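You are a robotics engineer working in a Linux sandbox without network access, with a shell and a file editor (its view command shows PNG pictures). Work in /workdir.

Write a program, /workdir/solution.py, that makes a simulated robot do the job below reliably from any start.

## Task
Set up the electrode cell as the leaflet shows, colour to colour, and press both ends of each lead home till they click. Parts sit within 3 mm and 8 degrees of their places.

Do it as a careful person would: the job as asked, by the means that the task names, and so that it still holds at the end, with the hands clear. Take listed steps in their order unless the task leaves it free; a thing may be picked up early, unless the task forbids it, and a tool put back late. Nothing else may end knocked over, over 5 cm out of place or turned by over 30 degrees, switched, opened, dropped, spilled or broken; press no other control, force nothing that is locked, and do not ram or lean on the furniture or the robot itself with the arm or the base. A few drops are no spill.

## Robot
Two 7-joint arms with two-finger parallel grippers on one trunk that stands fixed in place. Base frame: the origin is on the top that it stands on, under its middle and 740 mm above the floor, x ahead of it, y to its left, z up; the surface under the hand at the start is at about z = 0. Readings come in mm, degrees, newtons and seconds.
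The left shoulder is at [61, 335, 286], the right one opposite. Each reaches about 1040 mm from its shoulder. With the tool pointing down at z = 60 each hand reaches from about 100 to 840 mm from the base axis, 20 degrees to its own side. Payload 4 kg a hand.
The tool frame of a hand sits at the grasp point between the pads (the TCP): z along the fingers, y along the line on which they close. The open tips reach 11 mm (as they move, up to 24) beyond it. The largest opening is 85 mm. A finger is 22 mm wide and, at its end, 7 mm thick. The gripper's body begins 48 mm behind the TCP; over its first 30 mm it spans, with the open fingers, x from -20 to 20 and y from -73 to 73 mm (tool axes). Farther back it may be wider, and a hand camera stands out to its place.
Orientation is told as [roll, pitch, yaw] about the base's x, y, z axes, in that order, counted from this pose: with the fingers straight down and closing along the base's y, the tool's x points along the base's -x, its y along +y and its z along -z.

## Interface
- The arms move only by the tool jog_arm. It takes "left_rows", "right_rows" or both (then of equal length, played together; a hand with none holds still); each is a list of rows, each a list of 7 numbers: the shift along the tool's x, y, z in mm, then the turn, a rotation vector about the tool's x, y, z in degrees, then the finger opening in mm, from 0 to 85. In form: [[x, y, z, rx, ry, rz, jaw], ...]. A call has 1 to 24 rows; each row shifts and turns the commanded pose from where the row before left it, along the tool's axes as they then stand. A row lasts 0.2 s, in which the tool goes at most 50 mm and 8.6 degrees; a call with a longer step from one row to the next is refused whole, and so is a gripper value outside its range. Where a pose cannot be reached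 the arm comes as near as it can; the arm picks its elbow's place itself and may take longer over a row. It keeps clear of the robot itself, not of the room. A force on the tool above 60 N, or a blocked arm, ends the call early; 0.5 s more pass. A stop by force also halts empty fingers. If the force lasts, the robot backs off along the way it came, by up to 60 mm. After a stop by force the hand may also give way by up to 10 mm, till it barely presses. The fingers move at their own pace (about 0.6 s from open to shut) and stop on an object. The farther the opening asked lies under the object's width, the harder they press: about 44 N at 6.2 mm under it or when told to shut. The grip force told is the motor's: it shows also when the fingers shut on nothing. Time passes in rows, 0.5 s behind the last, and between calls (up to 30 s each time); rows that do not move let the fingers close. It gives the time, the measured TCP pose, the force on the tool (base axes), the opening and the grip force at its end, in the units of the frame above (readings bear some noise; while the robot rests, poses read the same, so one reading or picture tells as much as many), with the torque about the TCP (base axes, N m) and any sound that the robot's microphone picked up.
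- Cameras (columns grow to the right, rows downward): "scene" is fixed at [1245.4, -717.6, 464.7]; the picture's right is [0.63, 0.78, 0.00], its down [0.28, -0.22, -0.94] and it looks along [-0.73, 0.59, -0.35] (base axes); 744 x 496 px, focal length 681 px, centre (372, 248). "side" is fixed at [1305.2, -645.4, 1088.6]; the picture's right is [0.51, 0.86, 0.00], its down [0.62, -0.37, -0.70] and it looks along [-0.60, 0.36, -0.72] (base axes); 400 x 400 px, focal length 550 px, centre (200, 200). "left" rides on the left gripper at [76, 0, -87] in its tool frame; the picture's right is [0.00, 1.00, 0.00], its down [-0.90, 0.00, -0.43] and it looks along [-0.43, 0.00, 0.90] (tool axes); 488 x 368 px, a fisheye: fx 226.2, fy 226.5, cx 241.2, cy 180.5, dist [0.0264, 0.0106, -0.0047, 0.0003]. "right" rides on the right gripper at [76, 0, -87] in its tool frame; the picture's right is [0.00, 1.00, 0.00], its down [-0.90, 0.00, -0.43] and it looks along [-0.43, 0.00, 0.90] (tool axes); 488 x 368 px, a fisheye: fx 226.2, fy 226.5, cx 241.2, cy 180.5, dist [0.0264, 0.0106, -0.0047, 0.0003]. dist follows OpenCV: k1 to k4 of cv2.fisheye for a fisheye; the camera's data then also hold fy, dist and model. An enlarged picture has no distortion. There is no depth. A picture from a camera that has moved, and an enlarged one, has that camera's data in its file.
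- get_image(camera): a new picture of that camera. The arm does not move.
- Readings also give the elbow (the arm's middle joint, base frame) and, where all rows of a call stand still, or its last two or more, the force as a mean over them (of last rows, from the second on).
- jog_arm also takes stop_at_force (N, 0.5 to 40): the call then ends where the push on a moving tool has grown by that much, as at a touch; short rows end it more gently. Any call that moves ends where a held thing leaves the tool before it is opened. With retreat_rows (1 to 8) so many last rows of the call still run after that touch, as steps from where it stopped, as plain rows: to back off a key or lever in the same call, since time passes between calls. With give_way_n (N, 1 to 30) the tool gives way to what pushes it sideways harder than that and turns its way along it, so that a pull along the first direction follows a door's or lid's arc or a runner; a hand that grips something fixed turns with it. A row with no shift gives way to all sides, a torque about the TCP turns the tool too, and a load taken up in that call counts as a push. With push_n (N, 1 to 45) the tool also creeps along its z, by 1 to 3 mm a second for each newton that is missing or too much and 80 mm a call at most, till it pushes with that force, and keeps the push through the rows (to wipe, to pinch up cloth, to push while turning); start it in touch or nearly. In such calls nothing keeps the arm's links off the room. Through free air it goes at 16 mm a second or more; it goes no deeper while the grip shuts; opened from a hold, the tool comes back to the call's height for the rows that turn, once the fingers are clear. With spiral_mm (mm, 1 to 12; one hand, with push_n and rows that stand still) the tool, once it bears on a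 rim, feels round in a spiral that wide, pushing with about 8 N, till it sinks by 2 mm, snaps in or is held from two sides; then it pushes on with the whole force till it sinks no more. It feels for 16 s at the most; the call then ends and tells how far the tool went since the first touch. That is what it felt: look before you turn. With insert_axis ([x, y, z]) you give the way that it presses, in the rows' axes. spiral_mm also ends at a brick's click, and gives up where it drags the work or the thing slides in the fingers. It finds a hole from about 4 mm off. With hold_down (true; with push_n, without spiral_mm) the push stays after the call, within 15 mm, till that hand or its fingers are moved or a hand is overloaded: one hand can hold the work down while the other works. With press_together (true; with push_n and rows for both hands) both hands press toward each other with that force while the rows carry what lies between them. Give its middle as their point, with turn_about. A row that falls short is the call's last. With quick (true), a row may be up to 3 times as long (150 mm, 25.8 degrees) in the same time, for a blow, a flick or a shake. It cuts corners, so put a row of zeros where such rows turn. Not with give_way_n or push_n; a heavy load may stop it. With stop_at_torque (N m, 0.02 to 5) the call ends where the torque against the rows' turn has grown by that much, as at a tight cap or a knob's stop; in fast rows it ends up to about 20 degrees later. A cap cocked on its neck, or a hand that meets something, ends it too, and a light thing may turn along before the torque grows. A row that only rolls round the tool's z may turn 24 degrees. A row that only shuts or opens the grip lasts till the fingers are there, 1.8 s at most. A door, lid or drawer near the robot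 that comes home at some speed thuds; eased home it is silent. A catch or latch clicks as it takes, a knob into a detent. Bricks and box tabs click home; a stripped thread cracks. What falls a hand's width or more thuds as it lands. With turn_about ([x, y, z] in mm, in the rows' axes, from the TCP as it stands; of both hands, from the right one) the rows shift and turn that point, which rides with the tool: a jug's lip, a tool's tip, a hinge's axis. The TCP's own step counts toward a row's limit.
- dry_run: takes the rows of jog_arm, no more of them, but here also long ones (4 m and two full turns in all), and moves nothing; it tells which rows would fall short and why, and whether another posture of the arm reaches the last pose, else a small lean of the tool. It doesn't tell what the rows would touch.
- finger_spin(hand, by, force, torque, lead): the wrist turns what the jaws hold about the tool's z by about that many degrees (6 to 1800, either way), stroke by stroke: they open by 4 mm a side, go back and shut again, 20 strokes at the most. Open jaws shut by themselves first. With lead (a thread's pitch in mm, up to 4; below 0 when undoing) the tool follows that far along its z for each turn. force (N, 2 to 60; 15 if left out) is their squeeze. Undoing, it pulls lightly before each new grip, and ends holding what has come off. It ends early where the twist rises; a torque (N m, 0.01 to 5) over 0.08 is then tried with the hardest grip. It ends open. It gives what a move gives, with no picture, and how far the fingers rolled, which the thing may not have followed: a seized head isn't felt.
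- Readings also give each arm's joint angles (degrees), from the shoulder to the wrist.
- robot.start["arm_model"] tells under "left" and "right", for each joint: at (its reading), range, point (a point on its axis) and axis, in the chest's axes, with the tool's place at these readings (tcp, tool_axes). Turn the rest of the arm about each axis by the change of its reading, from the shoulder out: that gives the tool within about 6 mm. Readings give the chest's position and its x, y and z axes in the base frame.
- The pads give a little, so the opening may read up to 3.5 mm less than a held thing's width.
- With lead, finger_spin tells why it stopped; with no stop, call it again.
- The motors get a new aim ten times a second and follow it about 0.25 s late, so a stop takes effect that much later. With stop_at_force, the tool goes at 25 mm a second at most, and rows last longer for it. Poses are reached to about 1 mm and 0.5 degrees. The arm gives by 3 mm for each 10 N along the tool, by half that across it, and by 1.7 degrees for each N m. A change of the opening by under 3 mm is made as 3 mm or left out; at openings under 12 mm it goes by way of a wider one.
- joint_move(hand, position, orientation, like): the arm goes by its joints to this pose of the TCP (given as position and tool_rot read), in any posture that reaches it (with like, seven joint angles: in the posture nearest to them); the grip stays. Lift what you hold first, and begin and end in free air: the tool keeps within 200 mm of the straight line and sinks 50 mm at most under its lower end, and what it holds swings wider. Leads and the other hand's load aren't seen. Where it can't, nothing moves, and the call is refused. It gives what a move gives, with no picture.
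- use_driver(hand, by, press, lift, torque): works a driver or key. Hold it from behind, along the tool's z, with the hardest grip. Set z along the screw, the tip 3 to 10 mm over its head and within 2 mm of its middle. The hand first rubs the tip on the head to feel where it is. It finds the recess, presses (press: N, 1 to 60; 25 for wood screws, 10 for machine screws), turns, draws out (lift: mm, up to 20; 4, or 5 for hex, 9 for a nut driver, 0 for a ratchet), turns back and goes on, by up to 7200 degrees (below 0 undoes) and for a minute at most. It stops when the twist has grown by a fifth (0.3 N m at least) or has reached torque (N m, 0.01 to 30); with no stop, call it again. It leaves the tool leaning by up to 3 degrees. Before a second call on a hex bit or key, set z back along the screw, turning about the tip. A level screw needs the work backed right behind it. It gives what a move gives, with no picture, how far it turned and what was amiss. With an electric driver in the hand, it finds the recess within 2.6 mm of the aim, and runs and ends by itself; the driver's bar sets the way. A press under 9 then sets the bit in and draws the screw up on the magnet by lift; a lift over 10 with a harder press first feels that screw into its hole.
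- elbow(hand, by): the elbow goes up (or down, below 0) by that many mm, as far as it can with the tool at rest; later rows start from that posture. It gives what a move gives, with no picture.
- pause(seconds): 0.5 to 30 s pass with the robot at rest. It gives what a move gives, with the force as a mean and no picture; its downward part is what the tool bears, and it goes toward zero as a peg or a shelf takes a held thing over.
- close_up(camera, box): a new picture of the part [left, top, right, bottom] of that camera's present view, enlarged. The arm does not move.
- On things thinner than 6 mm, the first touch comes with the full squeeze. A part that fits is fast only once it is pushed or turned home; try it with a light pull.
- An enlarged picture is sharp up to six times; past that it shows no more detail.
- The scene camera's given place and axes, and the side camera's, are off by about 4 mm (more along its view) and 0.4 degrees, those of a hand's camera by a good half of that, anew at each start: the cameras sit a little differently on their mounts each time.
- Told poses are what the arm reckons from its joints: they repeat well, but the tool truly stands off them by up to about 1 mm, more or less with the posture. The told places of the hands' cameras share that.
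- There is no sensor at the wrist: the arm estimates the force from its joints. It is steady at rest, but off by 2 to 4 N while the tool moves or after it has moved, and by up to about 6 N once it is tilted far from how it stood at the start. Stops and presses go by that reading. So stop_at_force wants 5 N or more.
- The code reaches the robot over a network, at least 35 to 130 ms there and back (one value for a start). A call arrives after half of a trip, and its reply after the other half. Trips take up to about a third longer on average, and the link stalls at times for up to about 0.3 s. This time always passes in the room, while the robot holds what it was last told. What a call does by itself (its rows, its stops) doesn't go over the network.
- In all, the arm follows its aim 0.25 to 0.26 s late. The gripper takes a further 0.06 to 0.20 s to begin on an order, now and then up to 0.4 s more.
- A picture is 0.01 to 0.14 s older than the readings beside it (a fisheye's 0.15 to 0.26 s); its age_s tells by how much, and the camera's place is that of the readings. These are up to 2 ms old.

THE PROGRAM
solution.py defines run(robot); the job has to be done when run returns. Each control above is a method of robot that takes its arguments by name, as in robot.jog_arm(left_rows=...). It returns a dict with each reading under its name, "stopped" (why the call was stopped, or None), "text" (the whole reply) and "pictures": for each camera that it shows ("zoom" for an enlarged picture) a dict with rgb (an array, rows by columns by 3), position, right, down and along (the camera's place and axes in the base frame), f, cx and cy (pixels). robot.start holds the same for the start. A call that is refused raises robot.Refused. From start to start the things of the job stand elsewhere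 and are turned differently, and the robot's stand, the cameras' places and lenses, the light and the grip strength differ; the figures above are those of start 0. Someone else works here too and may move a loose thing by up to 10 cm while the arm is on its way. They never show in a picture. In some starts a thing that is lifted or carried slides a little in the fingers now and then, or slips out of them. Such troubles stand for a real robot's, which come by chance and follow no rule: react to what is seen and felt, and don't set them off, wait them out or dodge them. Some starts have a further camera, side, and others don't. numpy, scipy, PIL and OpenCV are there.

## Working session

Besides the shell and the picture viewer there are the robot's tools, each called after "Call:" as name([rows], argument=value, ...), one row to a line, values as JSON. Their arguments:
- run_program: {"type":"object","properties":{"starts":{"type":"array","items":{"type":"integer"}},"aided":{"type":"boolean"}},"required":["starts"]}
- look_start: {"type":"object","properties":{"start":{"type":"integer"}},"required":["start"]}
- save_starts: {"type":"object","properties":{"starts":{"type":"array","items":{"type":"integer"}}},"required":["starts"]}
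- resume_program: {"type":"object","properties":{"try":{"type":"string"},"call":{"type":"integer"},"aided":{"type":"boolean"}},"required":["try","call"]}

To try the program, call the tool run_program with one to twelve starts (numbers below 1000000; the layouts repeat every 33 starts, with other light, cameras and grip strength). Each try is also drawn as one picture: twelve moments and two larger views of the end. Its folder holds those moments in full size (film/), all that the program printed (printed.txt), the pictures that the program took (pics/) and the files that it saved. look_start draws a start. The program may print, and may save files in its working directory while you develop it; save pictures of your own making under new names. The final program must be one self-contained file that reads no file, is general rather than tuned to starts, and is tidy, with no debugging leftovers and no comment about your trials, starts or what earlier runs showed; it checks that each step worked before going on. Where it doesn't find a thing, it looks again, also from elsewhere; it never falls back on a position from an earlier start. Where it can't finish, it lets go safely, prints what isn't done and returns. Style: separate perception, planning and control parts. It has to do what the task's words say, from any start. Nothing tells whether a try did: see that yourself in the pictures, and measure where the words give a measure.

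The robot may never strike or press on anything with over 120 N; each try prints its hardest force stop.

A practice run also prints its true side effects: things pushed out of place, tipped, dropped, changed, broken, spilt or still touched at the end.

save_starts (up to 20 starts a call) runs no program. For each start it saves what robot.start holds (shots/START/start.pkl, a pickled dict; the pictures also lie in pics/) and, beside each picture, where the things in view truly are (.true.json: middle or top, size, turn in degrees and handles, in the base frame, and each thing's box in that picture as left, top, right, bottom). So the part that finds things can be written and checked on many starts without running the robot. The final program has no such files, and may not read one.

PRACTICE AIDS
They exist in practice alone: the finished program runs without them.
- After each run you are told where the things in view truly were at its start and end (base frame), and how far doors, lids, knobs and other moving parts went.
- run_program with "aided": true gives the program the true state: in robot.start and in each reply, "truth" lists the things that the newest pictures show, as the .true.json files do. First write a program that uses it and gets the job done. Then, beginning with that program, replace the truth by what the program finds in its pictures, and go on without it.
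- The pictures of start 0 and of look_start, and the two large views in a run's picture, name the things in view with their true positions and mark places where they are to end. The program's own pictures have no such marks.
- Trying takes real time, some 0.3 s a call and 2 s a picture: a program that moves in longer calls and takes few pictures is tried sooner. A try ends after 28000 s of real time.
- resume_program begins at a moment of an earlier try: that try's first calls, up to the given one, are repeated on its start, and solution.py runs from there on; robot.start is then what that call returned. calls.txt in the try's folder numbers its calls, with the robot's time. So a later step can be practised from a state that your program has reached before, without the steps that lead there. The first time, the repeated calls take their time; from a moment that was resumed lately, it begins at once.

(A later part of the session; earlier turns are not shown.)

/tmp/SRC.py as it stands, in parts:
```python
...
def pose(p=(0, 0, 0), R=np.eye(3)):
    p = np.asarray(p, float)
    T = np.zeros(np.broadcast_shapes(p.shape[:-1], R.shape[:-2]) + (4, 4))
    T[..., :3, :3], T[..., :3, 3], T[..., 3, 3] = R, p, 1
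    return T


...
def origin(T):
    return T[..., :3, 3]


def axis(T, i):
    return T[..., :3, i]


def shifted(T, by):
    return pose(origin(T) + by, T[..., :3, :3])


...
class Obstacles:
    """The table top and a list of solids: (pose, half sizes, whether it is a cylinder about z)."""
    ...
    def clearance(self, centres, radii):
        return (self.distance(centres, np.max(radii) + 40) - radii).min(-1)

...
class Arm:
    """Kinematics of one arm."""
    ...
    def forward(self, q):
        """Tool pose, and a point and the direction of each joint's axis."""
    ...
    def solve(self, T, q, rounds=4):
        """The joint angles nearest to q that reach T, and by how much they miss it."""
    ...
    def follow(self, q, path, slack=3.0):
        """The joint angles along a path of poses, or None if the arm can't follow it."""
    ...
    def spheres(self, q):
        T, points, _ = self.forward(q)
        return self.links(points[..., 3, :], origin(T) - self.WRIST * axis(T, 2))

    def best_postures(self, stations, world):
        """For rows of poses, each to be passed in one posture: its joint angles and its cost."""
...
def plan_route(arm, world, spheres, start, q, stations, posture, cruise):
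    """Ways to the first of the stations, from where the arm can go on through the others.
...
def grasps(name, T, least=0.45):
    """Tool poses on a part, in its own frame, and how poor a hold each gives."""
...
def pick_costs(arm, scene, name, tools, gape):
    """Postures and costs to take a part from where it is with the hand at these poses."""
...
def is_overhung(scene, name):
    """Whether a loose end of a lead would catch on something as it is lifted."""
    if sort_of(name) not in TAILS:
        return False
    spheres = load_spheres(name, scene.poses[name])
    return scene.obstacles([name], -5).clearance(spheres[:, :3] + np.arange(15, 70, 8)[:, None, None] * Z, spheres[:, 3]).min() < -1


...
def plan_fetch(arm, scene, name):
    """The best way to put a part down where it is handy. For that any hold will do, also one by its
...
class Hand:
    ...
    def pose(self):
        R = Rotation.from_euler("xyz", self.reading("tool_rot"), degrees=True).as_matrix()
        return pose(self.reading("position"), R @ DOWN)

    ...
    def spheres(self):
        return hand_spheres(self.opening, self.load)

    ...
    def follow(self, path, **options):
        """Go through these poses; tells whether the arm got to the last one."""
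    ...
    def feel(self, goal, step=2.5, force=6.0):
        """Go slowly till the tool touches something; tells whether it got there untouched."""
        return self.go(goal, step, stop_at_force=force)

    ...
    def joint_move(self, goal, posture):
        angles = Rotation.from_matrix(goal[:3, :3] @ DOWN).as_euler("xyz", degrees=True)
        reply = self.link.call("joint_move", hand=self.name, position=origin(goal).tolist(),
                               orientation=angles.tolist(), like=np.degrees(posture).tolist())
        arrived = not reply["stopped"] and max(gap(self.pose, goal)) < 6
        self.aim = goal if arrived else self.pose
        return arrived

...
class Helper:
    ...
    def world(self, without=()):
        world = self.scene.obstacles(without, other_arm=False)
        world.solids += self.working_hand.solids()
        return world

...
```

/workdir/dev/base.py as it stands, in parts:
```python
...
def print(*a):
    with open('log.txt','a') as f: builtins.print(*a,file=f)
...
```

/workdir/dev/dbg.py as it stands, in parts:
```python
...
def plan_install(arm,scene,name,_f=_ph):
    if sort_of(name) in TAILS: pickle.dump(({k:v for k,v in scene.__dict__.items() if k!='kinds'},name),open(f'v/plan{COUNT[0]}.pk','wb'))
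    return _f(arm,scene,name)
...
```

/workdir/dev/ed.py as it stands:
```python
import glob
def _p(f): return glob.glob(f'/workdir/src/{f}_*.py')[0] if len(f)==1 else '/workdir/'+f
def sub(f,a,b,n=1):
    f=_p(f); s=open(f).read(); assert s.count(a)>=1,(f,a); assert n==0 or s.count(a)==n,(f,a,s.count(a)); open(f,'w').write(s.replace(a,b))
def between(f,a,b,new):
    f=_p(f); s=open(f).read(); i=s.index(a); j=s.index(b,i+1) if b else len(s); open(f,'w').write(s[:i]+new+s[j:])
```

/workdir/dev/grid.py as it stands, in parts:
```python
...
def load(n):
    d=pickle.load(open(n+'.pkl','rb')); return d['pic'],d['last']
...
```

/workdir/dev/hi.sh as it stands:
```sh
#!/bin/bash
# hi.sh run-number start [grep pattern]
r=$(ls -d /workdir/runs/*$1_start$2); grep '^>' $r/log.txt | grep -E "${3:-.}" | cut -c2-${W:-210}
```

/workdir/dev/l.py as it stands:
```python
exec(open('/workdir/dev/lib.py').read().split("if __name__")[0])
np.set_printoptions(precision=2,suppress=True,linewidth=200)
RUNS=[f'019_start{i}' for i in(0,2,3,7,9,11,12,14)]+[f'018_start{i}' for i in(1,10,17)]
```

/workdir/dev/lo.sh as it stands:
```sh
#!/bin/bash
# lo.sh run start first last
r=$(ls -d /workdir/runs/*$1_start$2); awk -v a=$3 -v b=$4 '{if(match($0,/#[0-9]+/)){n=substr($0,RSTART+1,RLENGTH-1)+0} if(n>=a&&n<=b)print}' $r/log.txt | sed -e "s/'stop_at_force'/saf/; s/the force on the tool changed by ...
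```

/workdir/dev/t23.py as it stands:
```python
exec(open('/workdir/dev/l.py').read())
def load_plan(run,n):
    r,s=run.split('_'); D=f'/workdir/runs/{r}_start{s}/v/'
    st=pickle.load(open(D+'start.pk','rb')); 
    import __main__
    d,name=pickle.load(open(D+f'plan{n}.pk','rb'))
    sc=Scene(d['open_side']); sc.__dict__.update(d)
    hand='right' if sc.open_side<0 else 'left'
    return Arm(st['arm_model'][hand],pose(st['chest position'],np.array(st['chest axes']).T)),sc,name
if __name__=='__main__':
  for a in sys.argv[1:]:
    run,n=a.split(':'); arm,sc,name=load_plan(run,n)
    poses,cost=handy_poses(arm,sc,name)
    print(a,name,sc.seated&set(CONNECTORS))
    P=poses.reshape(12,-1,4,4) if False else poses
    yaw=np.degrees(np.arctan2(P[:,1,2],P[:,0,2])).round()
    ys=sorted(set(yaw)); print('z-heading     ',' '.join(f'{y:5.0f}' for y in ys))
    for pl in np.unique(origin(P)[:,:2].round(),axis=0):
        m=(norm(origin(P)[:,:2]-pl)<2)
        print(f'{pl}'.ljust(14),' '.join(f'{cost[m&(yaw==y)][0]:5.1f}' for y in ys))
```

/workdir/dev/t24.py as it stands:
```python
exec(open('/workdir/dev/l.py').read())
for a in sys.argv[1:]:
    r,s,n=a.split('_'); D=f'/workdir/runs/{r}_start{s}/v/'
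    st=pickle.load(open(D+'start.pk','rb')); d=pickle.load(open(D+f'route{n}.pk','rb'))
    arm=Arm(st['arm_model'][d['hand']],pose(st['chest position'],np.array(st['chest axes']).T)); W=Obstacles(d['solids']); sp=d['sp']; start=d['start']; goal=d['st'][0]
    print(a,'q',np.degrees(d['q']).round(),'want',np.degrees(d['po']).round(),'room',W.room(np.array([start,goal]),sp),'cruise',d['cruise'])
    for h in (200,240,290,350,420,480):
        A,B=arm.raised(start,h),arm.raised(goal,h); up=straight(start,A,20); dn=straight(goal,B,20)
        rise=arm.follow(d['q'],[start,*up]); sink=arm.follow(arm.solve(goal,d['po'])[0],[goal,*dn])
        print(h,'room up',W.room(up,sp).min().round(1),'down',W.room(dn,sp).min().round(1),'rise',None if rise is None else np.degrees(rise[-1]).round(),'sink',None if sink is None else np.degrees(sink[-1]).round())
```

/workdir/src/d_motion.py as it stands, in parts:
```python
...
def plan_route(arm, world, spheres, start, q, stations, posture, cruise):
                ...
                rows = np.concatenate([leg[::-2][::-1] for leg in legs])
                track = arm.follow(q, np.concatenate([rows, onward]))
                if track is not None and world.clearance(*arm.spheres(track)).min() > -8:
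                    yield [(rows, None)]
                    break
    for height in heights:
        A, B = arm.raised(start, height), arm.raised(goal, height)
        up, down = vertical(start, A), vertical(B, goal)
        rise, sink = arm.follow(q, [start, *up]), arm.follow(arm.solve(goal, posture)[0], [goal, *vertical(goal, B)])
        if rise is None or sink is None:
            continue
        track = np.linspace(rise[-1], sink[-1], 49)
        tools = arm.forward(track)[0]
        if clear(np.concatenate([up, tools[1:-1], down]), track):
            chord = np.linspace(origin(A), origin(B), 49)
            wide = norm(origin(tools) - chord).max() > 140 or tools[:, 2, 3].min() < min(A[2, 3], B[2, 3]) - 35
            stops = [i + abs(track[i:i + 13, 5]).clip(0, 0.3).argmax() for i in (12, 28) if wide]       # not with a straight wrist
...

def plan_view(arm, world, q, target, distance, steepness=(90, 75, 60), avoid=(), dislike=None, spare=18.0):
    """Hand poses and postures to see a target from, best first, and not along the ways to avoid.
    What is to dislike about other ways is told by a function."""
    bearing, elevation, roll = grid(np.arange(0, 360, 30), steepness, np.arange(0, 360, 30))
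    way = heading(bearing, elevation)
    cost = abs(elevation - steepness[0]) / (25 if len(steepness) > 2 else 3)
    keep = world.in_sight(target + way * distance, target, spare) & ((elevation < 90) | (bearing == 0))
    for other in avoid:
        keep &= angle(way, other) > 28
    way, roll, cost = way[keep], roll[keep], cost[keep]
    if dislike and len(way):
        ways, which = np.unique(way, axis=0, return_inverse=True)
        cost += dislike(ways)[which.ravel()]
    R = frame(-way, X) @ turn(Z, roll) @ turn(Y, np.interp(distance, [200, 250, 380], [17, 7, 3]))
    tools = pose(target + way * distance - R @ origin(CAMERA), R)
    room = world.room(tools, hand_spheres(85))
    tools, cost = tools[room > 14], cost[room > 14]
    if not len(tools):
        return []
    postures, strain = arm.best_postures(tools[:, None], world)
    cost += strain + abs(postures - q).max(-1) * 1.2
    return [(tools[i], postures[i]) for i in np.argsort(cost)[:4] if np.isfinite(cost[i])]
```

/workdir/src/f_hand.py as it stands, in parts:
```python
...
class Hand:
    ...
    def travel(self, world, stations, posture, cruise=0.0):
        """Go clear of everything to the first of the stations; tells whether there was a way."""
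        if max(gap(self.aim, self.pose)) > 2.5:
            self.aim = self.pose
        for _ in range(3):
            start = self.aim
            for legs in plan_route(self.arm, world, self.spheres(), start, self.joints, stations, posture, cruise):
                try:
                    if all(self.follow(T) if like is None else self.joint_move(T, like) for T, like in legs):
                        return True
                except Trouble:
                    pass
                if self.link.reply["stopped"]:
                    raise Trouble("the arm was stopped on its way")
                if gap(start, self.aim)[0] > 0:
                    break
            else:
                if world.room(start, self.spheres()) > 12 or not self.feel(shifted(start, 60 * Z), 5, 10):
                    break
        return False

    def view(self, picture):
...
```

Call:
resume_program(try="032_start5", call=265, aided=true)

```text
start 5: the program ran to its end; ended at 385 s after 11 calls; force stops 0; side effects: blue clip is still touched; picture: runs/035_start5/film.png
truly, at the start (base frame, mm): glass cell middle [289.0, -285.0, 30.0], turned 67.0 degrees; stirring magnet middle [608.0, -212.0, 6.0], turned -109.0 degrees; cell lid middle [421.0, -255.0, 11.0], turned -99.0 degrees; green electrode middle [268.0, -156.0, 51.0], turned -19.0 degrees; red electrode middle [192.0, -130.0, 51.0], turned -19.0 degrees; blue electrode middle [306.0, -168.0, 51.0], turned -19.0 degrees; yellow gas tube middle [230.0, -143.0, 52.0], turned -19.0 degrees; green connector middle [734.0, -246.0, 7.0], turned 167.0 degrees; green plug middle [843.0, -203.0, 6.0], turned -91.0 degrees; red connector middle [655.0, -10.0, 8.0], turned -27.0 degrees; red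 plug middle [859.0, -147.0, 6.0], turned 96.0 degrees; blue connector middle [518.0, 28.0, 8.0], turned 86.0 degrees; blue plug middle [801.0, -18.0, 6.0], turned 96.0 degrees; leaflet middle [594.0, 219.0, 133.0], turned -1.0 degrees; potentiostat middle [530.0, -118.0, 56.0], turned 0.0 degrees; blue lead middle [682.0, -11.0, 4.0]
truly, at the end (base frame, mm): glass cell middle [456.0, -117.0, 65.0], turned 135.0 degrees; stirring magnet middle [455.0, -116.0, 45.0], turned -108.0 degrees; cell lid middle [456.0, -105.0, 98.0], turned 1.0 degrees; green electrode middle [443.0, -130.0, 106.0], turned -50.0 degrees; red electrode middle [470.0, -130.0, 106.0], turned -109.0 degrees; blue electrode middle [469.0, -103.0, 106.0], turned -49.0 degrees; yellow gas tube middle [443.0, -103.0, 107.0], turned -79.0 degrees; green connector middle [736.0, -243.0, 7.0], turned 179.0 degrees; green plug middle [844.0, -202.0, 6.0], turned -92.0 degrees; red connector middle [654.0, -10.0, 8.0], turned -27.0 degrees; red plug middle [859.0, -147.0, 6.0], turned 97.0 degrees; blue connector middle [518.0, 30.0, 158.0], turned 86.0 degrees; blue plug middle [781.0, -10.0, 6.0], turned 56.0 degrees; blue lead middle [664.0, 5.0, 66.0]; potentiostat middle [530.0, -118.0, 56.0], turned 0.0 degrees; leaflet middle [594.0, 219.0, 133.0], turned -1.0 degrees
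```

```bash
cd /workdir; cut -c1-220 runs/035_start5/log.txt | grep -E '^s|heard'; ls runs/035_start5/v runs/033_start5/v | head -20
```

```text
s [505.   22.3  29.1] [1.2 0.6 0.5] bp[801, -18, 6] gp[844, -203, 6] rp[859, -147, 6] bc[519, 29, 8] gc[736, -243, 7] rc[655, -10, 8]
s [505.1  23.3  63.7] [ 0.3 -0.2 -1.5] bp[801, -18, 6] gp[844, -202, 6] rp[859, -147, 6] bc[519, 30, 43] gc[736, -243, 7] rc[655, -10, 8]
s [505.   23.7 100.1] [-0.2  0.1 -1.5] bp[800, -18, 6] gp[844, -202, 6] rp[859, -147, 6] bc[519, 30, 79] gc[736, -243, 7] rc[654, -10, 8]
s [504.9  24.  139.6] [ 0.9  0.7 -1.6] bp[792, -14, 6] gp[844, -202, 6] rp[859, -147, 6] bc[518, 30, 118] gc[736, -243, 7] rc[654, -10, 8]
s [504.8  23.8 179.8] [ 0.3  0.3 -0.9] bp[781, -10, 6] gp[844, -202, 6] rp[859, -147, 6] bc[518, 30, 158] gc[736, -243, 7] rc[654, -10, 8]
runs/033_start5/v:
start.pk
v0264_s.pkl
v0266_s.pkl
v0268_s.pkl
v0270_s.pkl
v0272_s.pkl
v0274_s.pkl
v0276_s.pkl
v0278_s.pkl
v0280_s.pkl
v0282_s.pkl
v0284_s.pkl
v0286_s.pkl
v0288_s.pkl
v0290_s.pkl
v0292_s.pkl
v0294_s.pkl

runs/035_start5/v:
```

```bash
cd /workdir && python3 dev/sum.py 032 | cut -c1-600; ls runs/03[12]_*/v/route* | sed 's/runs\///; s/_start/_/; s/\/v\/route/_/; s/.pk//' | tr '\n' ' '
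```

```text
0: gl ma lis ye be re ge rc.. gcF#368[something is in hand's way] gcB.. bcF#464[arm was stopped on its way] bcF.. gp.. rpF.. bp..  | ['795'] end cpu 65 clock 1262.3 
2: gl? ma li ye be re ge gc.. rcFF.. bcF.. gp.. rpF......#724[doesn't go in] rpB.. EXC RuntimeError('dev limit') ['insert:2092', '__exit__:162', 'holding:1921', 'go:1502', 'follow:1490', 'jog:1483', 'call:2328'] .. | ['828'] end cpu 57 clock 1244.3 EXC RuntimeError('dev limit')
3: gl ma liF ye be re ge bcFHH#376[something is under fingers] bcF.. rcFFF.. gcRRRRRRRRRRRRRRRRRRRRRRRRHH.. gpF.. EXC RuntimeError('dev limit') ['insert:2092', '__exit__:162', 'holding:1921', 'go:1502', 'follow:1490', 'jog:1483', 'call:2328'] F.. | ['880'] end cpu 92 clock 1474.1 EXC RuntimeError('dev limit')
5: gl ma li ye be re ge bcFH.. rcF.. gc?#475[isn't found] gc#508[isn't found] gc??#553[isn't found] gc??#598[isn't found] gc??#646[isn't found] gc#679[isn't found] gc#712[isn't found] gc??#764[isn't found]  | ['764'] end cpu 53 clock 1101.4 Given up, as the green connector isn't found. Not done: green connector, blue plug, green plug, red plug
8: gl ma li ye be re ge bcF.. gcF#368[something is under fingers] gcF.. rcF....#618[doesn't go in] rcBF.. gpF.. rp.. EXC RuntimeError('dev limit') ['insert:2092', '__enter__:141', 'holding:1921', 'go:1502', 'follow:1490', 'jog:1483', 'call:2328']  | ['902'] end cpu 69 clock 1346.0 EXC RuntimeError('dev limit')
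10: gl ma lis ye be re ge rc.. bcFHH#402[hand can't get at blue connector] bcHHH#518[hand can't get at blue connector] gcF......... bcHHH#795[hand can't get at blue connector] bcHHH#909[hand can't get at blue connector] EXC RuntimeError('dev limit') ['stand_over:1603', 'tv:2465', 'travel:1566', '<genexpr>:1566', 'follow:1490', 'jog:1483', 'call:2328'] H | ['959'] end cpu 107 clock 1542.9 EXC RuntimeError('dev limit')
12: gl ma li ye be re ge rcF.. gcF#433[something is in hand's way] gcB#506[something is in hand's way] bcBF.. gc.. gp.. rp....... EXC RuntimeError('dev limit') ['present:2075', 'si:2442', 'g:2389', 'sight:1848', 'picture:1584', 'rest:1544', 'call:2328']  | ['867'] end cpu 60 clock 1271.0 EXC RuntimeError('dev limit')
13: gl ma?????#156[has slipped out] ma li ye be re ge gcF.. rc.. bcFFF... gpF.. rp.. bp.......#888[has slipped out] bp#889[arm was stopped on its way] bp.P ye?#985[isn't found] EXC RuntimeError('dev limit') ['locate:1743', 'clues:1739', 'g:2389', 'survey:1619', 'picture:1584', 'rest:1544', 'call:2328']  | ['994'] end cpu 70 clock 1468.8 EXC RuntimeError('dev limit')
14: gl man li ye be re ge REFUSED joint_move was refused: it found no way there; nothing moved gcF.... bcF#378[has slipped out] rcF.. bcFFF#573[fingers don't hold blue connector] bcHF.. gpF.. rp.. EXC RuntimeError('dev limit') ['insert:2092', '__exit__:162', 'holding:1921', 'go:1502', 'follow:1490', 'jog:1483', 'call:2328'] ?.. | ['904'] end cpu 90 clock 1432.5 EXC RuntimeError('dev limit')
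16: gl ma#108[has slipped out] ma?????#172[isn't found] ma???#211[isn't found] ma????#262[isn't found] ma?????#316[isn't found] ma?????#370[isn't found] ma?????#424[isn't found] ma???#472[isn't found]  | ['472'] end cpu 27 clock 621.1 Given up, as the magnet isn't found. Not done: magnet, lid, yellow electrode, blue electrode, red electrode, green electrode, blue connector, green connector, red connector, blue plug, green plug, red
19: gl ma li ye be re ge gc.. rcF.. bcF..#451[has slipped out] bcRF#482[hand finds no way] REFUSED joint_move was refused: it found no way there; nothing moved REFUSED joint_move was refused: it found no way there; nothing moved REFUSED joint_move was refused: it found no way there; nothing moved REFUSED joint_move was refused: it found no way there; nothing moved REFUSED joint_move was refused: it found no way there; nothing moved REFUSED joint_move was refused: it found no way there; nothing moved REFUSED joint_move was refused: it found no way there; nothing moved REFUSED joint_move was ref
33: gls ma li ye be re ge rc.. gc.. bcF..RRRRRRRRRRRR#424[there is no place to look from] bcRRRRRRRRRRRR#424[there is no place to look from] bcRRRRRRRRRRRR#424[there is no place to look from] bcRRRRRRRRRRRR#424[there is no place to look from] bcRRRRRRRRRRRR#424[there is no place to look from] bcRRRRRRRRRRRR#424[there is no place to look from] bcRRRRRRRRRRRR#424[there is no place to look from] bcRRRRRRRRRRRR#424[there is no place to look from] RRRR | ['424'] end cpu 39 clock 648.0 Given up, as there is no place to look from. Not done: blue connector, blue plug, green plug, red plug
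031_2_427 031_8_375 032_19_482 032_19_550 032_19_551 032_3_611 032_33_424 
```

```bash
cd /workdir && python3 dev/t24.py 032_33_424 032_3_611 032_19_482 032_19_550 031_2_427 031_8_375 | cut -c1-170; cat dev/lib.py | head -60; W=170 dev/lo.sh 032 33 410 424 | head -24
```

```text
032_33_424 q [ 43.  62. -21.  50.  42. 114.  30.] want [ 22. -11.  -0.  94.  -0.  94.   8.] room [ 41.41 406.88] cruise 175.0
200 room up 53.2 down 406.9 rise None sink [ 22. -11.   0.  94.  -0.  94.   8.]
240 room up 54.2 down 406.9 rise None sink [ 22. -11.   0.  94.  -0.  94.   8.]
290 room up 53.3 down 406.9 rise None sink [ 22. -11.   0.  94.  -0.  94.   8.]
350 room up 53.8 down 406.9 rise None sink [ 22. -11.   0.  94.  -0.  94.   8.]
420 room up 29.7 down 406.9 rise None sink [ 22. -11.   0.  94.  -0.  94.   8.]
480 room up 24.6 down 423.8 rise None sink [ 22. -10.   0.  83.  -0. 103.   8.]
032_3_611 q [-22.  43. -28. 100. 102.   8.  31.] want [ 28.  36.   0.  66.  32.  76. -31.] room [104.52 263.69] cruise 175.0
200 room up 119.6 down 263.7 rise [-30.  41. -42.  97.  69.  18.  67.] sink [ 28.  36.   0.  66.  32.  76. -31.]
240 room up 121.2 down 263.7 rise None sink [ 28.  36.   0.  66.  32.  76. -31.]
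290 room up 123.3 down 263.7 rise None sink [ 28.  36.   0.  66.  32.  76. -31.]
350 room up 123.6 down 281.5 rise None sink [ 28.  35.  -0.  58.  32.  84. -26.]
420 room up 123.2 down 281.3 rise None sink [ 28.  36.   0.  44.  31.  95. -19.]
480 room up 123.4 down 282.0 rise None sink [ 28.  40.   1.  24.  32. 108. -11.]
032_19_482 q [ 38.  40.   9.  75.  -1.  72. -28.] want [-18.  65.   0.  59. -42.  81. -65.] room [30.31 16.73] cruise 175.0
200 room up 37.0 down 34.7 rise [ 38.  39.   9.  72.  -1.  77. -27.] sink None
240 room up 37.5 down 35.1 rise [ 38.  37.   9.  67.  -0.  84. -27.] sink None
290 room up 37.1 down 36.2 rise [ 38.  36.   9.  61.  -0.  92. -27.] sink None
350 room up 37.4 down 36.3 rise [ 38.  35.   9.  50.  -0. 103. -26.] sink None
420 room up 37.9 down 35.9 rise None sink None
480 room up 35.9 down 36.0 rise None sink None
032_19_550 q [ 19.  31.  32.  47. -18.  96. -82.] want [129.  16.  83. 108.  67. 105.  70.] room [389.92 481.02] cruise 175.0
200 room up 389.9 down 481.0 rise [ 19.  32.  32.  46. -18.  96. -82.] sink [134.  12.  87. 109.  70. 108.  69.]
240 room up 389.9 down 481.0 rise [ 19.  32.  32.  46. -18.  96. -82.] sink [134.  12.  87. 109.  70. 108.  69.]
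290 room up 389.9 down 481.0 rise [ 19.  32.  32.  46. -18.  96. -82.] sink [134.  12.  87. 109.  70. 108.  69.]
350 room up 389.9 down 481.0 rise [ 19.  32.  32.  46. -18.  96. -82.] sink [134.  12.  87. 109.  70. 108.  69.]
420 room up 389.9 down 481.0 rise [ 19.  32.  32.  46. -18.  96. -82.] sink [134.  12.  87. 109.  70. 108.  69.]
480 room up 404.9 down 481.0 rise [ 13.  36.  31.  25. -22. 112. -85.] sink [134.  12.  87. 109.  70. 108.  69.]
031_2_427 q [ -47.   40. -130.  101. -135.  -94.  100.] want [ 35. -15.   0.  97.  -3.  98.  85.] room [371.51 149.03] cruise 0.0
200 room up 371.5 down 149.0 rise [ -47.   40. -129.  101. -134.  -94.   99.] sink [ 35. -15.   0.  97.  -3.  98.  85.]
240 room up 371.5 down 149.0 rise [ -47.   40. -129.  101. -134.  -94.   99.] sink [ 35. -15.   0.  97.  -3.  98.  85.]
290 room up 371.5 down 149.0 rise [ -47.   40. -129.  101. -134.  -94.   99.] sink [ 35. -15.   0.  97.  -3.  98.  85.]
350 room up 371.5 down 149.0 rise [ -47.   40. -129.  101. -134.  -94.   99.] sink [ 35. -15.   0.  97.  -3.  98.  85.]
420 room up 382.2 down 149.0 rise [ -46.   39. -130.   97. -135.  -97.  101.] sink [ 35. -15.   0.  97.  -3.  98.  85.]
480 room up 387.8 down 158.5 rise [ -45.   35. -131.   85. -137. -105.  106.] sink [ 35. -14.   0.  86.  -3. 107.  84.]
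031_8_375 q [-18.  -2.   5. 117. -99.  37. 113.] want [ 63.  49.   0. 125. -80. -74.   7.] room [460.51   9.75] cruise 0.0
200 room up 460.5 down 23.0 rise [-18.  -2.   5. 117. -99.  37. 113.] sink [ 63.  44.  -0. 125. -81. -73.  11.]
240 room up 460.5 down 25.1 rise [-18.  -2.   5. 117. -99.  37. 113.] sink [ 62.  38.  -0. 125. -83. -72.  18.]
290 room up 460.5 down 24.6 rise [-18.  -2.   5. 117. -99.  37. 113.] sink [ 62.  30.  -0. 123. -86. -72.  28.]
350 room up 460.5 down 25.4 rise [-18.  -2.   5. 117. -99.  37. 113.] sink [ 62.  22.  -1. 120. -90. -71.  40.]
420 room up 460.5 down 26.5 rise [-18.  -2.   5. 117. -99.  37. 113.] sink [ 62.  14.  -1. 114. -94. -72.  55.]
480 room up 460.5 down 26.6 rise [-18.  -2.   5. 117. -99.  37. 113.] sink [ 62.  10.  -1. 107. -98. -73.  67.]
import pickle,glob,sys,time,os
def src(*names):
    return ''.join(open(f).read() for f in sorted(glob.glob('/workdir/src/*.py')) if not names or os.path.basename(f)[0] in names)
open('/tmp/SRC.py','w').write(src()); exec(compile(src(),'/tmp/SRC.py','exec'))
from PIL import Image
CAST={}; CORR={}
def raw(f):
    d=pickle.load(open(f,'rb')); p=d['pic']; p['rgb']=np.ascontiguousarray(cv2.imdecode(p['png'],1)[...,::-1]); return d
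def loadv(f,correction=None):
    d=raw(f); p=d['pic']; run=f.split('/')[-3]
    if 'cast' not in d:
        if run not in CAST: CAST[run]=colour_cast(raw(sorted(glob.glob(os.path.dirname(f)+'/*_tile.pkl'))[1])['pic']['rgb'])
        d['cast']=CAST[run]
    v=View(p,d['tool']@(CORR.get(run,d['correction']) if correction is None else correction)@invert(d['tool']),d['cast']); v.rgb=p['rgb']; v.tool=d['tool']; v.opening=d['opening']
    v.truth=d['truth']; v.hand=d['hand']; v.name=os.path.basename(f)[:-4]; v.file=f; v.clock=d['clock']
    return v
def views(run,tag='',correction=None): return [loadv(f,correction) for f in sorted(glob.glob(f'/workdir/runs/{run}/v/v*_{tag}*.pkl'))]
def tile(ims,cols,scale=1,out='/tmp/v.png',names=None):
    ims=[(np.clip(i,0,1)*255).astype(np.uint8) if i.dtype!=np.uint8 else i for i in ims]
    ims=[np.dstack([i]*3) if i.ndim==2 else i for i in ims]
    ims=[cv2.resize(i,None,fx=scale,fy=scale,interpolation=cv2.INTER_AREA if scale<1 else cv2.INTER_CUBIC) if scale!=1 else i.copy() for i in ims]
    H=max(i.shape[0] for i in ims);W=max(i.shape[1] for i in ims); rows=(len(ims)+cols-1)//cols
    s=np.zeros((H*rows,W*cols,3),np.uint8)
    for k,i in enumerate(ims):
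        if names: cv2.putText(i,str(names[k]),(2,12),0,.42,(255,255,0))
        s[k//cols*H:k//cols*H+i.shape[0],k%cols*W:k%cols*W+i.shape[1]]=i
    Image.fromarray(s).save(out)
def dots(im,v,P,col=(0,255,255),r=1):
    for u in v.project(np.asarray(P,float).reshape(-1,3)):
        if np.all(np.abs(u)<5000): cv2.circle(im,tuple((u*16).astype(int).tolist()),r*12,col,-1,cv2.LINE_AA,4)
    return im
def show(v,model,T,im=None,col=(0,255,255),count=160):
    im=v.rgb.copy() if im is None else im
    return dots(im,v,carry(T,outline(model,carry(invert(T),v.eye),count)[0]),col)
if __name__=='__main__':
    V=[v for t in sys.argv[4:] or [''] for v in views(sys.argv[1],t)]
    tile([v.rgb for v in V],int(sys.argv[2]),float(sys.argv[3]),names=[v.name for v in V])
  #410 t635.2 r1 [468.9, -84.6, 158.2] [-1, -48, -91] F [-0.4, 0.9, 0.9] o 14.4  
  #411 t636.0 r1 [469.0, -84.4, 157.1] [0, -48, -91] F [-0.1, 1.2, 3.6] o 14.4  
  #412 t636.8 r1 [469.0, -84.5, 156.4] [0, -48, -91] F [0.2, 1.1, 4.1] o 14.4  
  #413 t637.6 r1 [469.2, -84.4, 154.8] [0, -48, -91] F [0.6, 0.9, 5.0] o 14.4  
>     press [0.4 0.3 0. ] 4.3:0 3.3:1 2.2:4 1.5:4 -0.1:5
  #414 t638.4 r1 [469.2, -85.4, 154.0] [0, -48, -91] F [0.5, 0.3, 6.9] o 14.4  
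  #415 t639.2 r1 [469.7, -85.0, 153.2] [0, -48, -91] F [1.3, 0.7, 9.5] o 14.4  
  #416 t640.0 r1 [469.9, -84.8, 152.6] [0, -48, -91] F [-0.2, 0.2, 11.7] o 14.4  
  #417 t640.8 r1 [468.9, -85.2, 148.5] [0, -48, -91] F [1.5, 0.8, 9.4] o 14.4  ['heard: snap']
>     press [0.5 0.6 0. ] 11.2:5 10.4:7 9.6:10 9.0:12 4.9:9!
  #419 t642.7 r1 [469.1, -85.4, 148.6] [0, -48, -91] F [1.0, 1.0, 7.0] o 14.4  
  #420 t644.1 r1 [468.9, -85.4, 148.3] [0, -48, -91] F [1.0, 1.4, 1.2] o 20.3  
  #421 t645.3 r3 [469.5, -69.5, 160.0] [0, -48, -91] F [2.0, -0.2, -0.3] o 20.3  
  #422 t646.1 r1 [470.3, -47.7, 180.6] [0, -48, -91] F [0.7, 0.5, -1.3] o 20.3  
  #423 t647.2 r1 [470.2, -47.4, 180.6] [0, -48, -91] F [0.6, 0.7, -0.9] o 45.6  
>  #423 let_go blue connector  [ 470.2 -103.8  148.2]z[-0.0, -0.0, 1.0]y-7.9  true#423 [471, -102, 148] y55 t1 
> #423 insert blue connector = True 
  #424 t648.0 l1 [300.1, 269.3, 500.4] [0, 0, 120] F [0.6, -0.3, 0.2] o 85.1  
> #424 park   
>     no route right [470.6 -47.3 182.2] [469.7 -97.  252.7]
>     no route right [470.6 -47.3 182.2] [446.1 -91.5 249.6]
>     no route right [470.6 -47.3 182.2] [470.5 -96.4 252.7]
>     no route right [470.6 -47.3 182.2] [453.8 -79.  248.8]
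>     no route right [470.6 -47.3 182.2] [425.9 -86.5 328.3]
```

```bash
cd /workdir && cat > /tmp/e1.py <<'E'
exec(open('/workdir/dev/ed.py').read())
sub('d',"arm.follow(arm.solve(goal, posture)[0], [goal","arm.follow(arm.solve(goal, posture, 12)[0], [goal")
sub('d','''def plan_view(arm''','''def plan_escape(arm, world, spheres, q):
    """For an arm that finds no way on: a joint move to somewhere near, higher up and with its joints more free.
    Gives the pose and the posture, or None if there is little to gain."""
    track = np.linspace(q, q + np.random.default_rng(0).normal(0, 0.25, (400, 7)), 9, axis=1)
    tools = arm.forward(track)[0]
    room, height = world.room(tools, spheres), tools[..., 2, 3]
    slack = np.minimum(arm.slack(track).min(-1), np.degrees(abs(track[..., 5])))
    freedom = np.minimum(slack, 35) + np.minimum(room, 60) / 4 + np.minimum(height, 330) / 10
    safe = (room > min(room[0, 0] - 1, 25)) & (height > height[0, 0] - 3) & (world.clearance(*arm.spheres(track)) > -8)
    gain = (freedom[:, -1] - freedom[:, 0]) * safe.all(1)
    return (tools[gain.argmax(), -1], track[gain.argmax(), -1]) if gain.max() > 10 else None


def plan_view(arm''')
sub('f','''                if world.room(start, self.spheres()) > 12 or not self.feel(shifted(start, 60 * Z), 5, 10):
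                    break
        return False
''','''                if not self.get_free(world):
                    break
        return False

    def get_free(self, world):
        """Leave a tight place, or a strained posture; tells whether the hand went anywhere."""
        if world.room(self.aim, self.spheres()) < 12:
            return self.feel(shifted(self.aim, 60 * Z), 5, 10)
        escape = plan_escape(self.arm, world, self.spheres(), self.joints)
        with suppress(Trouble):
            return escape is not None and self.joint_move(*escape)
        return False
''')
E
python3 /tmp/e1.py; cat > dev/t25.py <<'E'
exec(open('/workdir/dev/l.py').read())
for a in sys.argv[1:]:
    r,s,n=a.split('_'); D=f'/workdir/runs/{r}_start{s}/v/'
    st=pickle.load(open(D+'start.pk','rb')); d=pickle.load(open(D+f'route{n}.pk','rb'))
    arm=Arm(st['arm_model'][d['hand']],pose(st['chest position'],np.array(st['chest axes']).T)); W=Obstacles(d['solids']); sp=d['sp']; start=d['start']; q=d['q']
    print(a,np.degrees(arm.limits[5]))
    for k in range(3):
        n=len(list(plan_route(arm,W,sp,start,q,d['st'],d['po'],d['cruise']))); t=time.time()
        e=plan_escape(arm,W,sp,q); print('  routes',n,origin(start),np.degrees(q).round(),f'{time.time()-t:.1f}s')
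        if e is None: break
        start,q=e
    print('  goal',origin(d['st'][0]),np.degrees(arm.solve(d['st'][0],d['po'],12)[0]).round(),arm.solve(d['st'][0],d['po'],12)[1], arm.best_postures(np.array(d['st'])[None],W))
E
python3 dev/t25.py 032_33_424 032_3_611 032_19_482 032_19_550 031_2_427 031_8_375 | cut -c1-200; W=200 dev/hi.sh 032 19 | awk '/#45[1-9]|#4[6-8]/' | head -30
```

```text
032_33_424 [-117.  117.]
  routes 0 [470.61 -47.28 182.17] [ 43.  62. -21.  50.  42. 114.  30.] 0.5s
  routes 4 [502.38  48.58 373.52] [ 27.  34. -44.  58.  40.  87.  22.] 0.2s
  goal [ 288.22 -235.67  429.14] [ 22. -11.   0.  94.  -0.  94.   8.] 2.29171310683941e-13 (array([[ 0.38, -0.19, -0.  ,  1.64, -0.01,  1.65,  0.14]]), array([0.5]))
032_3_611 [-117.  117.]
  routes 0 [ 729.55 -325.6   139.64] [-22.  43. -28. 100. 102.   8.  31.] 0.1s
  routes 5 [ 843.56 -454.38  405.97] [-20.  38. -35.  76.  95.  39.  13.] 0.1s
  goal [ 642.71 -202.09  296.58] [ 28.  36.   0.  66.  32.  76. -31.] 1.4951167583136955e-13 (array([[ 0.49,  0.63,  0.  ,  1.15,  0.56,  1.33, -0.55]]), array([0.27]))
032_19_482 [-117.  117.]
  routes 0 [502.66 -64.36 164.45] [ 38.  40.   9.  75.  -1.  72. -28.] 0.4s
  routes 0 [647.58  36.32 473.43] [ 38.  19.  13.  74. -18.  38. -20.] 0.1s
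  goal [ 650.87 -274.58   56.1 ] [ -19.   90.   -3.   23.  -51.  110. -102.] 2.0324020458878966e-13 (array([[-0.32,  1.56,  0.  ,  0.4 , -0.95,  1.93, -1.78]]), array([inf]))
032_19_550 [-117.  117.]
  routes 2 [ 628.99 -281.32  420.  ] [ 19.  31.  32.  47. -18.  96. -82.] 0.1s
  routes 1 [ 642.07 -356.4   470.99] [ 24.  22.  30.  58.   3.  78. -60.] 0.1s
  goal [ 339.43 -333.53  586.  ] [134.  12.  87. 109.  70. 108.  69.] 5.831077605074875e-13 (array([[2.23, 0.55, 1.74, 1.88, 1.02, 1.51, 1.39]]), array([1.77]))
031_2_427 [-117.  117.]
  routes 0 [ 354.28 -193.41  398.67] [ -47.   40. -130.  101. -135.  -94.  100.] 0.1s
  routes 0 [ 412.58 -167.64  499.54] [ -65.   30. -137.   97. -129.  -80.   98.] 0.1s
  goal [ 215.67 -201.78  429.14] [ 35. -15.   0.  97.  -3.  98.  85.] 7.529273848961122e-13 (array([[ 0.61, -0.27,  0.  ,  1.69, -0.05,  1.72,  1.48]]), array([0.69]))
031_8_375 [-117.  117.]
  routes 6 [597.8 360.8 495.5] [-18.  -2.   5. 117. -99.  37. 113.] 0.1s
  goal [509.76  96.65 168.83] [ 63.  49.   0. 125. -79. -74.   7.] 2.189247333964364e-13 (array([[ 1.1 ,  0.86,  0.  ,  2.18, -1.39, -1.29,  0.11]]), array([0.95]))
 #451 park   
#451 attempt blue connector TROUBLE the blue connector has slipped out true#451 [512, -65, 45] y59 t50
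 #460 check blue connector = False 
 #472 inspect_end blue connector = True [509.7 -67.4  47.1]z[0.44, 0.63, 0.64]y51.2  true#472 [512, -65, 45] y59 t50 
 #472 plan_install blue connector = Plan(inf) 
 #472 plan_fetch blue connector = Plan(6.7 tilt 29 G[-18.5   6.6  12.5] to [ 639.2 -257.6    7.5]z[-0.08, -1.0, 0.0]y175.2) cpu5
   #476 refine blue connector = True [509.7 -67.5  47. ]z[0.45, 0.62, 0.64]y49.8 d[ 0.  -0.1 -0. ] true#476 [512, -65, 45] y59 t50 
  #481 take blue connector  
  #482 put_down blue connector TROUBLE the hand finds no way true#482 [513, -65, 139] y62 t43
 #482 fetch blue connector TROUBLE the hand finds no way true#482 [513, -65, 139] y62 t43
#482 attempt blue connector TROUBLE the hand finds no way true#482 [513, -65, 139] y62 t43
```

```bash
cd /workdir && W=190 dev/hi.sh 032 10 'plan_|inspect_end|attempt' | awk '/blue conn/' | head -32; ls runs/032_start10/v/plan*; python3 dev/t23.py 032_10:$(ls runs/032_start10/v/plan* | sed 's/.*plan//; s/.pk//' | sort -n | sed -n 3p)
```

```text
 #304 inspect_end blue connector = True [845.1 -45.6   7.4]z[0.98, -0.22, -0.05]y77.3 d[-6.1 -4.   0.1] true#304 [845, -43, 8] y78 t90 
 #304 plan_install blue connector = Plan(inf) 
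 #304 plan_fetch blue connector = Plan(8.8 tilt 120 G[  1.5  20.5 -14.4] to [ 621.1 -296.4    7.5]z[0.3, -0.95, 0.0]y17.5) 
 #310 plan_hoist blue connector = Hoist(inf) 
 #338 inspect_end blue connector = True [ 623.4 -297.8    7.1]z[0.78, -0.63, -0.05]y50.7 d[ 1.3 -1.7 -0.2] true#338 [625, -296, 8] y52 t90 
 #338 plan_install blue connector = Plan(inf) 
 #338 plan_fetch blue connector = Plan(8.4 tilt 90 G[  1.6  18.9 -10.5] to [ 621.1 -296.4    7.5]z[-0.16, -0.99, 0.0]y-9.1) 
 #344 plan_hoist blue connector = Hoist(4.3 at [ 645.5 -278.5   24.9] hang 52 to [ 681.2 -331.3   76.5]) 
 #370 inspect_end blue connector = True [ 625.9 -337.2    8.5]z[0.87, -0.49, 0.01]y61.0  true#370 [627, -335, 8] y62 t90 
 #370 plan_install blue connector = Plan(inf) 
 #370 plan_fetch blue connector = Plan(inf) 
 #376 plan_hoist blue connector = Hoist(3.8 at [ 643.9 -314.9   31.4] hang 52 to [ 681.  -256.3   76.5]) 
 #402 inspect_end blue connector = True [ 629.2 -269.8    7.9]z[0.83, 0.55, -0.06]y122.8  true#402 [627, -268, 8] y125 t90 
 #402 plan_install blue connector = Plan(inf) 
#402 attempt blue connector TROUBLE the hand can't get at the blue connector true#402 [627, -268, 8] y125 t90
 #420 inspect_end blue connector = True [ 629.5 -269.4    7.6]z[0.79, 0.61, 0.06]y128.4 d[ 0.3  0.4 -0.3] true#420 [627, -268, 8] y125 t90 
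 #420 plan_install blue connector = Plan(32.6 tilt -60 G[ 2.8 21.2 -0.2] to [ 570.6 -104.8  147.2]z[0.0, -0.01, 1.0]y94.5) 
 #420 plan_fetch blue connector = Plan(8.3 tilt 90 G[  2.7  20.3 -14.5] to [ 681.2 -331.3    7.5]z[-0.14, 0.99, 0.0]y-172.0) 
 #426 plan_hoist blue connector = Hoist(3.4 at [ 618.5 -242.9   30.8] hang 52 to [ 681.2 -331.3   76.5]) 
 #453 inspect_end blue connector = True [ 650.  -350.7    7.6]z[0.79, 0.61, -0.1]y126.4  true#453 [648, -349, 8] y129 t90 
 #453 plan_install blue connector = Plan(inf) 
 #453 plan_fetch blue connector = Plan(inf) 
 #459 plan_hoist blue connector = Hoist(3.7 at [ 633.4 -318.2   32.1] hang 60 to [ 681.  -256.3   84.5]) 
 #485 inspect_end blue connector = True [ 648.6 -280.9    7.2]z[0.74, 0.67, -0.04]y131.4  true#485 [646, -279, 9] y132 t90 
 #485 plan_install blue connector = Plan(inf) 
 #485 plan_fetch blue connector = Plan(inf) 
 #491 plan_hoist blue connector = Hoist(3.8 at [ 632.5 -253.    32.4] hang 56 to [ 681.2 -331.3   80.5]) 
 #518 inspect_end blue connector = True [ 648.9 -352.8    7.1]z[0.77, 0.63, -0.1]y127.5  true#518 [646, -351, 9] y130 t90 
 #518 plan_install blue connector = Plan(inf) 
#518 attempt blue connector TROUBLE the hand can't get at the blue connector true#518 [646, -351, 9] y130 t90
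 #699 inspect_end blue connector = True [ 648.6 -352.8    8.2]z[0.77, 0.63, -0.02]y129.1 d[-0.3 -0.   1. ] true#699 [646, -351, 9] y130 t90 
 #699 plan_install blue connector = Plan(inf) 
runs/032_start10/v/plan253.pk
runs/032_start10/v/plan304.pk
runs/032_start10/v/plan338.pk
runs/032_start10/v/plan370.pk
runs/032_start10/v/plan402.pk
runs/032_start10/v/plan420.pk
runs/032_start10/v/plan453.pk
runs/032_start10/v/plan485.pk
runs/032_start10/v/plan518.pk
runs/032_start10/v/plan527.pk
runs/032_start10/v/plan554.pk
runs/032_start10/v/plan699.pk
runs/032_start10/v/plan731.pk
runs/032_start10/v/plan763.pk
runs/032_start10/v/plan795.pk
runs/032_start10/v/plan813.pk
runs/032_start10/v/plan845.pk
runs/032_start10/v/plan877.pk
runs/032_start10/v/plan909.pk
runs/032_start10/v/plan927.pk
runs/032_start10/v/plan959.pk
032_10:338 blue connector {'red connector'}
z-heading       -159  -129   -99   -69   -39    -9    21    51    81   111   141   171
[ 441. -332.]    inf  10.5   9.3   9.2   9.5   9.9   9.8   9.4   inf   inf   inf   inf
[ 441. -297.]    inf   inf   9.9   9.7   9.9  10.4  10.7   inf   inf   inf   inf   inf
[ 501. -332.]    inf  12.9  12.3  12.4  13.2   inf   inf  13.2   inf  14.1  14.8   inf
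[ 501. -297.]    inf  12.1  11.3  11.3  12.0   inf   inf   inf   inf   inf   inf   inf
[ 501. -257.]    inf  11.8  10.6  10.6  11.1   inf   inf   inf   inf   inf   inf   inf
[ 561. -332.]    inf   9.3   9.0   9.3   inf   inf   inf  10.9   inf   9.3   9.6   inf
[ 561. -297.]    inf   9.7   9.3   9.5   inf   inf   inf   inf   inf   inf   9.8   inf
[ 561. -257.]    inf  10.5  10.0  10.1  12.9   inf   inf   inf   inf   inf  12.3   inf
[ 621. -331.]    9.0   8.5   8.3   9.5   inf   inf   inf   inf   8.6   inf   8.6   9.4
[ 621. -296.]    9.2   8.6   8.4   9.2   inf   inf   inf   inf   inf   inf   8.7   9.4
[ 621. -256.]    9.5   8.9   8.7   9.2   inf   inf   inf   inf   inf   inf   inf   9.4
[ 681. -331.]    8.4   8.3   8.3   inf   inf   inf   inf   inf   9.5   8.2   8.3   8.5
[ 681. -296.]    8.5   8.3   8.3   inf   inf   inf   inf   inf   inf   inf   9.1   8.6
[ 681. -256.]    8.7   8.5   8.4   inf   inf   inf   inf   inf   inf   inf   inf   inf
[ 741. -331.]    8.2   8.2   8.6   inf   inf   inf   inf   inf   inf   8.2   8.3   8.3
[ 741. -296.]    8.3   8.3   8.5   inf   inf   inf   inf   inf   inf   inf   8.3   8.3
[ 741. -256.]    8.4   8.4   8.5   inf   inf   inf   inf   inf   inf   inf   inf   inf
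[ 801. -331.]    8.5   8.5   inf   inf   inf   inf   inf   inf   inf   8.8   8.5   8.5
[ 801. -296.]    8.5   8.5   inf   inf   inf   inf   inf   inf   inf   inf   8.5   8.5
[ 801. -256.]    8.5   8.5  10.1   inf   inf   inf   inf   inf   inf   inf   inf   inf
```

```bash
cd /workdir && cat > dev/t26.py <<'E'
exec(open('/workdir/dev/t23.py').read().split("if __name__")[0])
for a in sys.argv[1:]:
    run,n=a.split(':'); arm,sc,name=load_plan(run,n); T=sc.poses[name]
    G,h=grasps(name,T,0.2); print(a,origin(T),axis(T,2),'tail',axis(T,0),len(G),is_overhung(sc,name))
    p,c=pick_costs(arm,sc,name,T@G,22); print(' pick finite',np.isfinite(c).sum(),(c+h).min()); t=time.time()
    f=plan_fetch(arm,sc,name); print(' fetch',f.cost,f.goal is not None and (origin(f.goal),np.degrees(np.arctan2(f.goal[1,2],f.goal[0,2])).round()),'install',plan_install(arm,sc,name).cost,f'{time.time()-t:.1f}s')
E
python3 dev/t26.py 032_10:338 032_10:370 032_10:402 032_10:453 032_10:485 032_10:518
```

```text
032_10:338 [ 623.35 -297.76    7.12] [ 0.78 -0.63 -0.05] tail [0.63 0.77 0.09] 122 False
 pick finite 98 1.475933836176194
 fetch 8.422811045314477 (array([ 621.08, -296.44,    7.5 ]), np.float64(-99.0)) install inf 1.7s
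032_10:370 [ 625.92 -337.2     8.51] [ 0.87 -0.49  0.01] tail [0.47 0.85 0.24] 78 False
 pick finite 67 2.254085681819034
 fetch inf False install inf 1.0s
032_10:402 [ 629.23 -269.76    7.86] [ 0.83  0.55 -0.06] tail [-0.53  0.82  0.24] 108 False
 pick finite 92 2.1089632392071738
 fetch inf False install inf 1.2s
032_10:453 [ 649.98 -350.66    7.61] [ 0.79  0.61 -0.1 ] tail [-0.57  0.78  0.25] 122 False
 pick finite 98 1.2742112523863605
 fetch inf False install inf 1.1s
032_10:485 [ 648.59 -280.88    7.23] [ 0.74  0.67 -0.04] tail [-0.62  0.7   0.35] 88 False
 pick finite 76 2.3067510404930838
 fetch inf False install inf 1.3s
032_10:518 [ 648.94 -352.81    7.15] [ 0.77  0.63 -0.1 ] tail [-0.58  0.75  0.32] 108 False
 pick finite 86 1.2675696939186982
 fetch inf False install inf 1.0s
```

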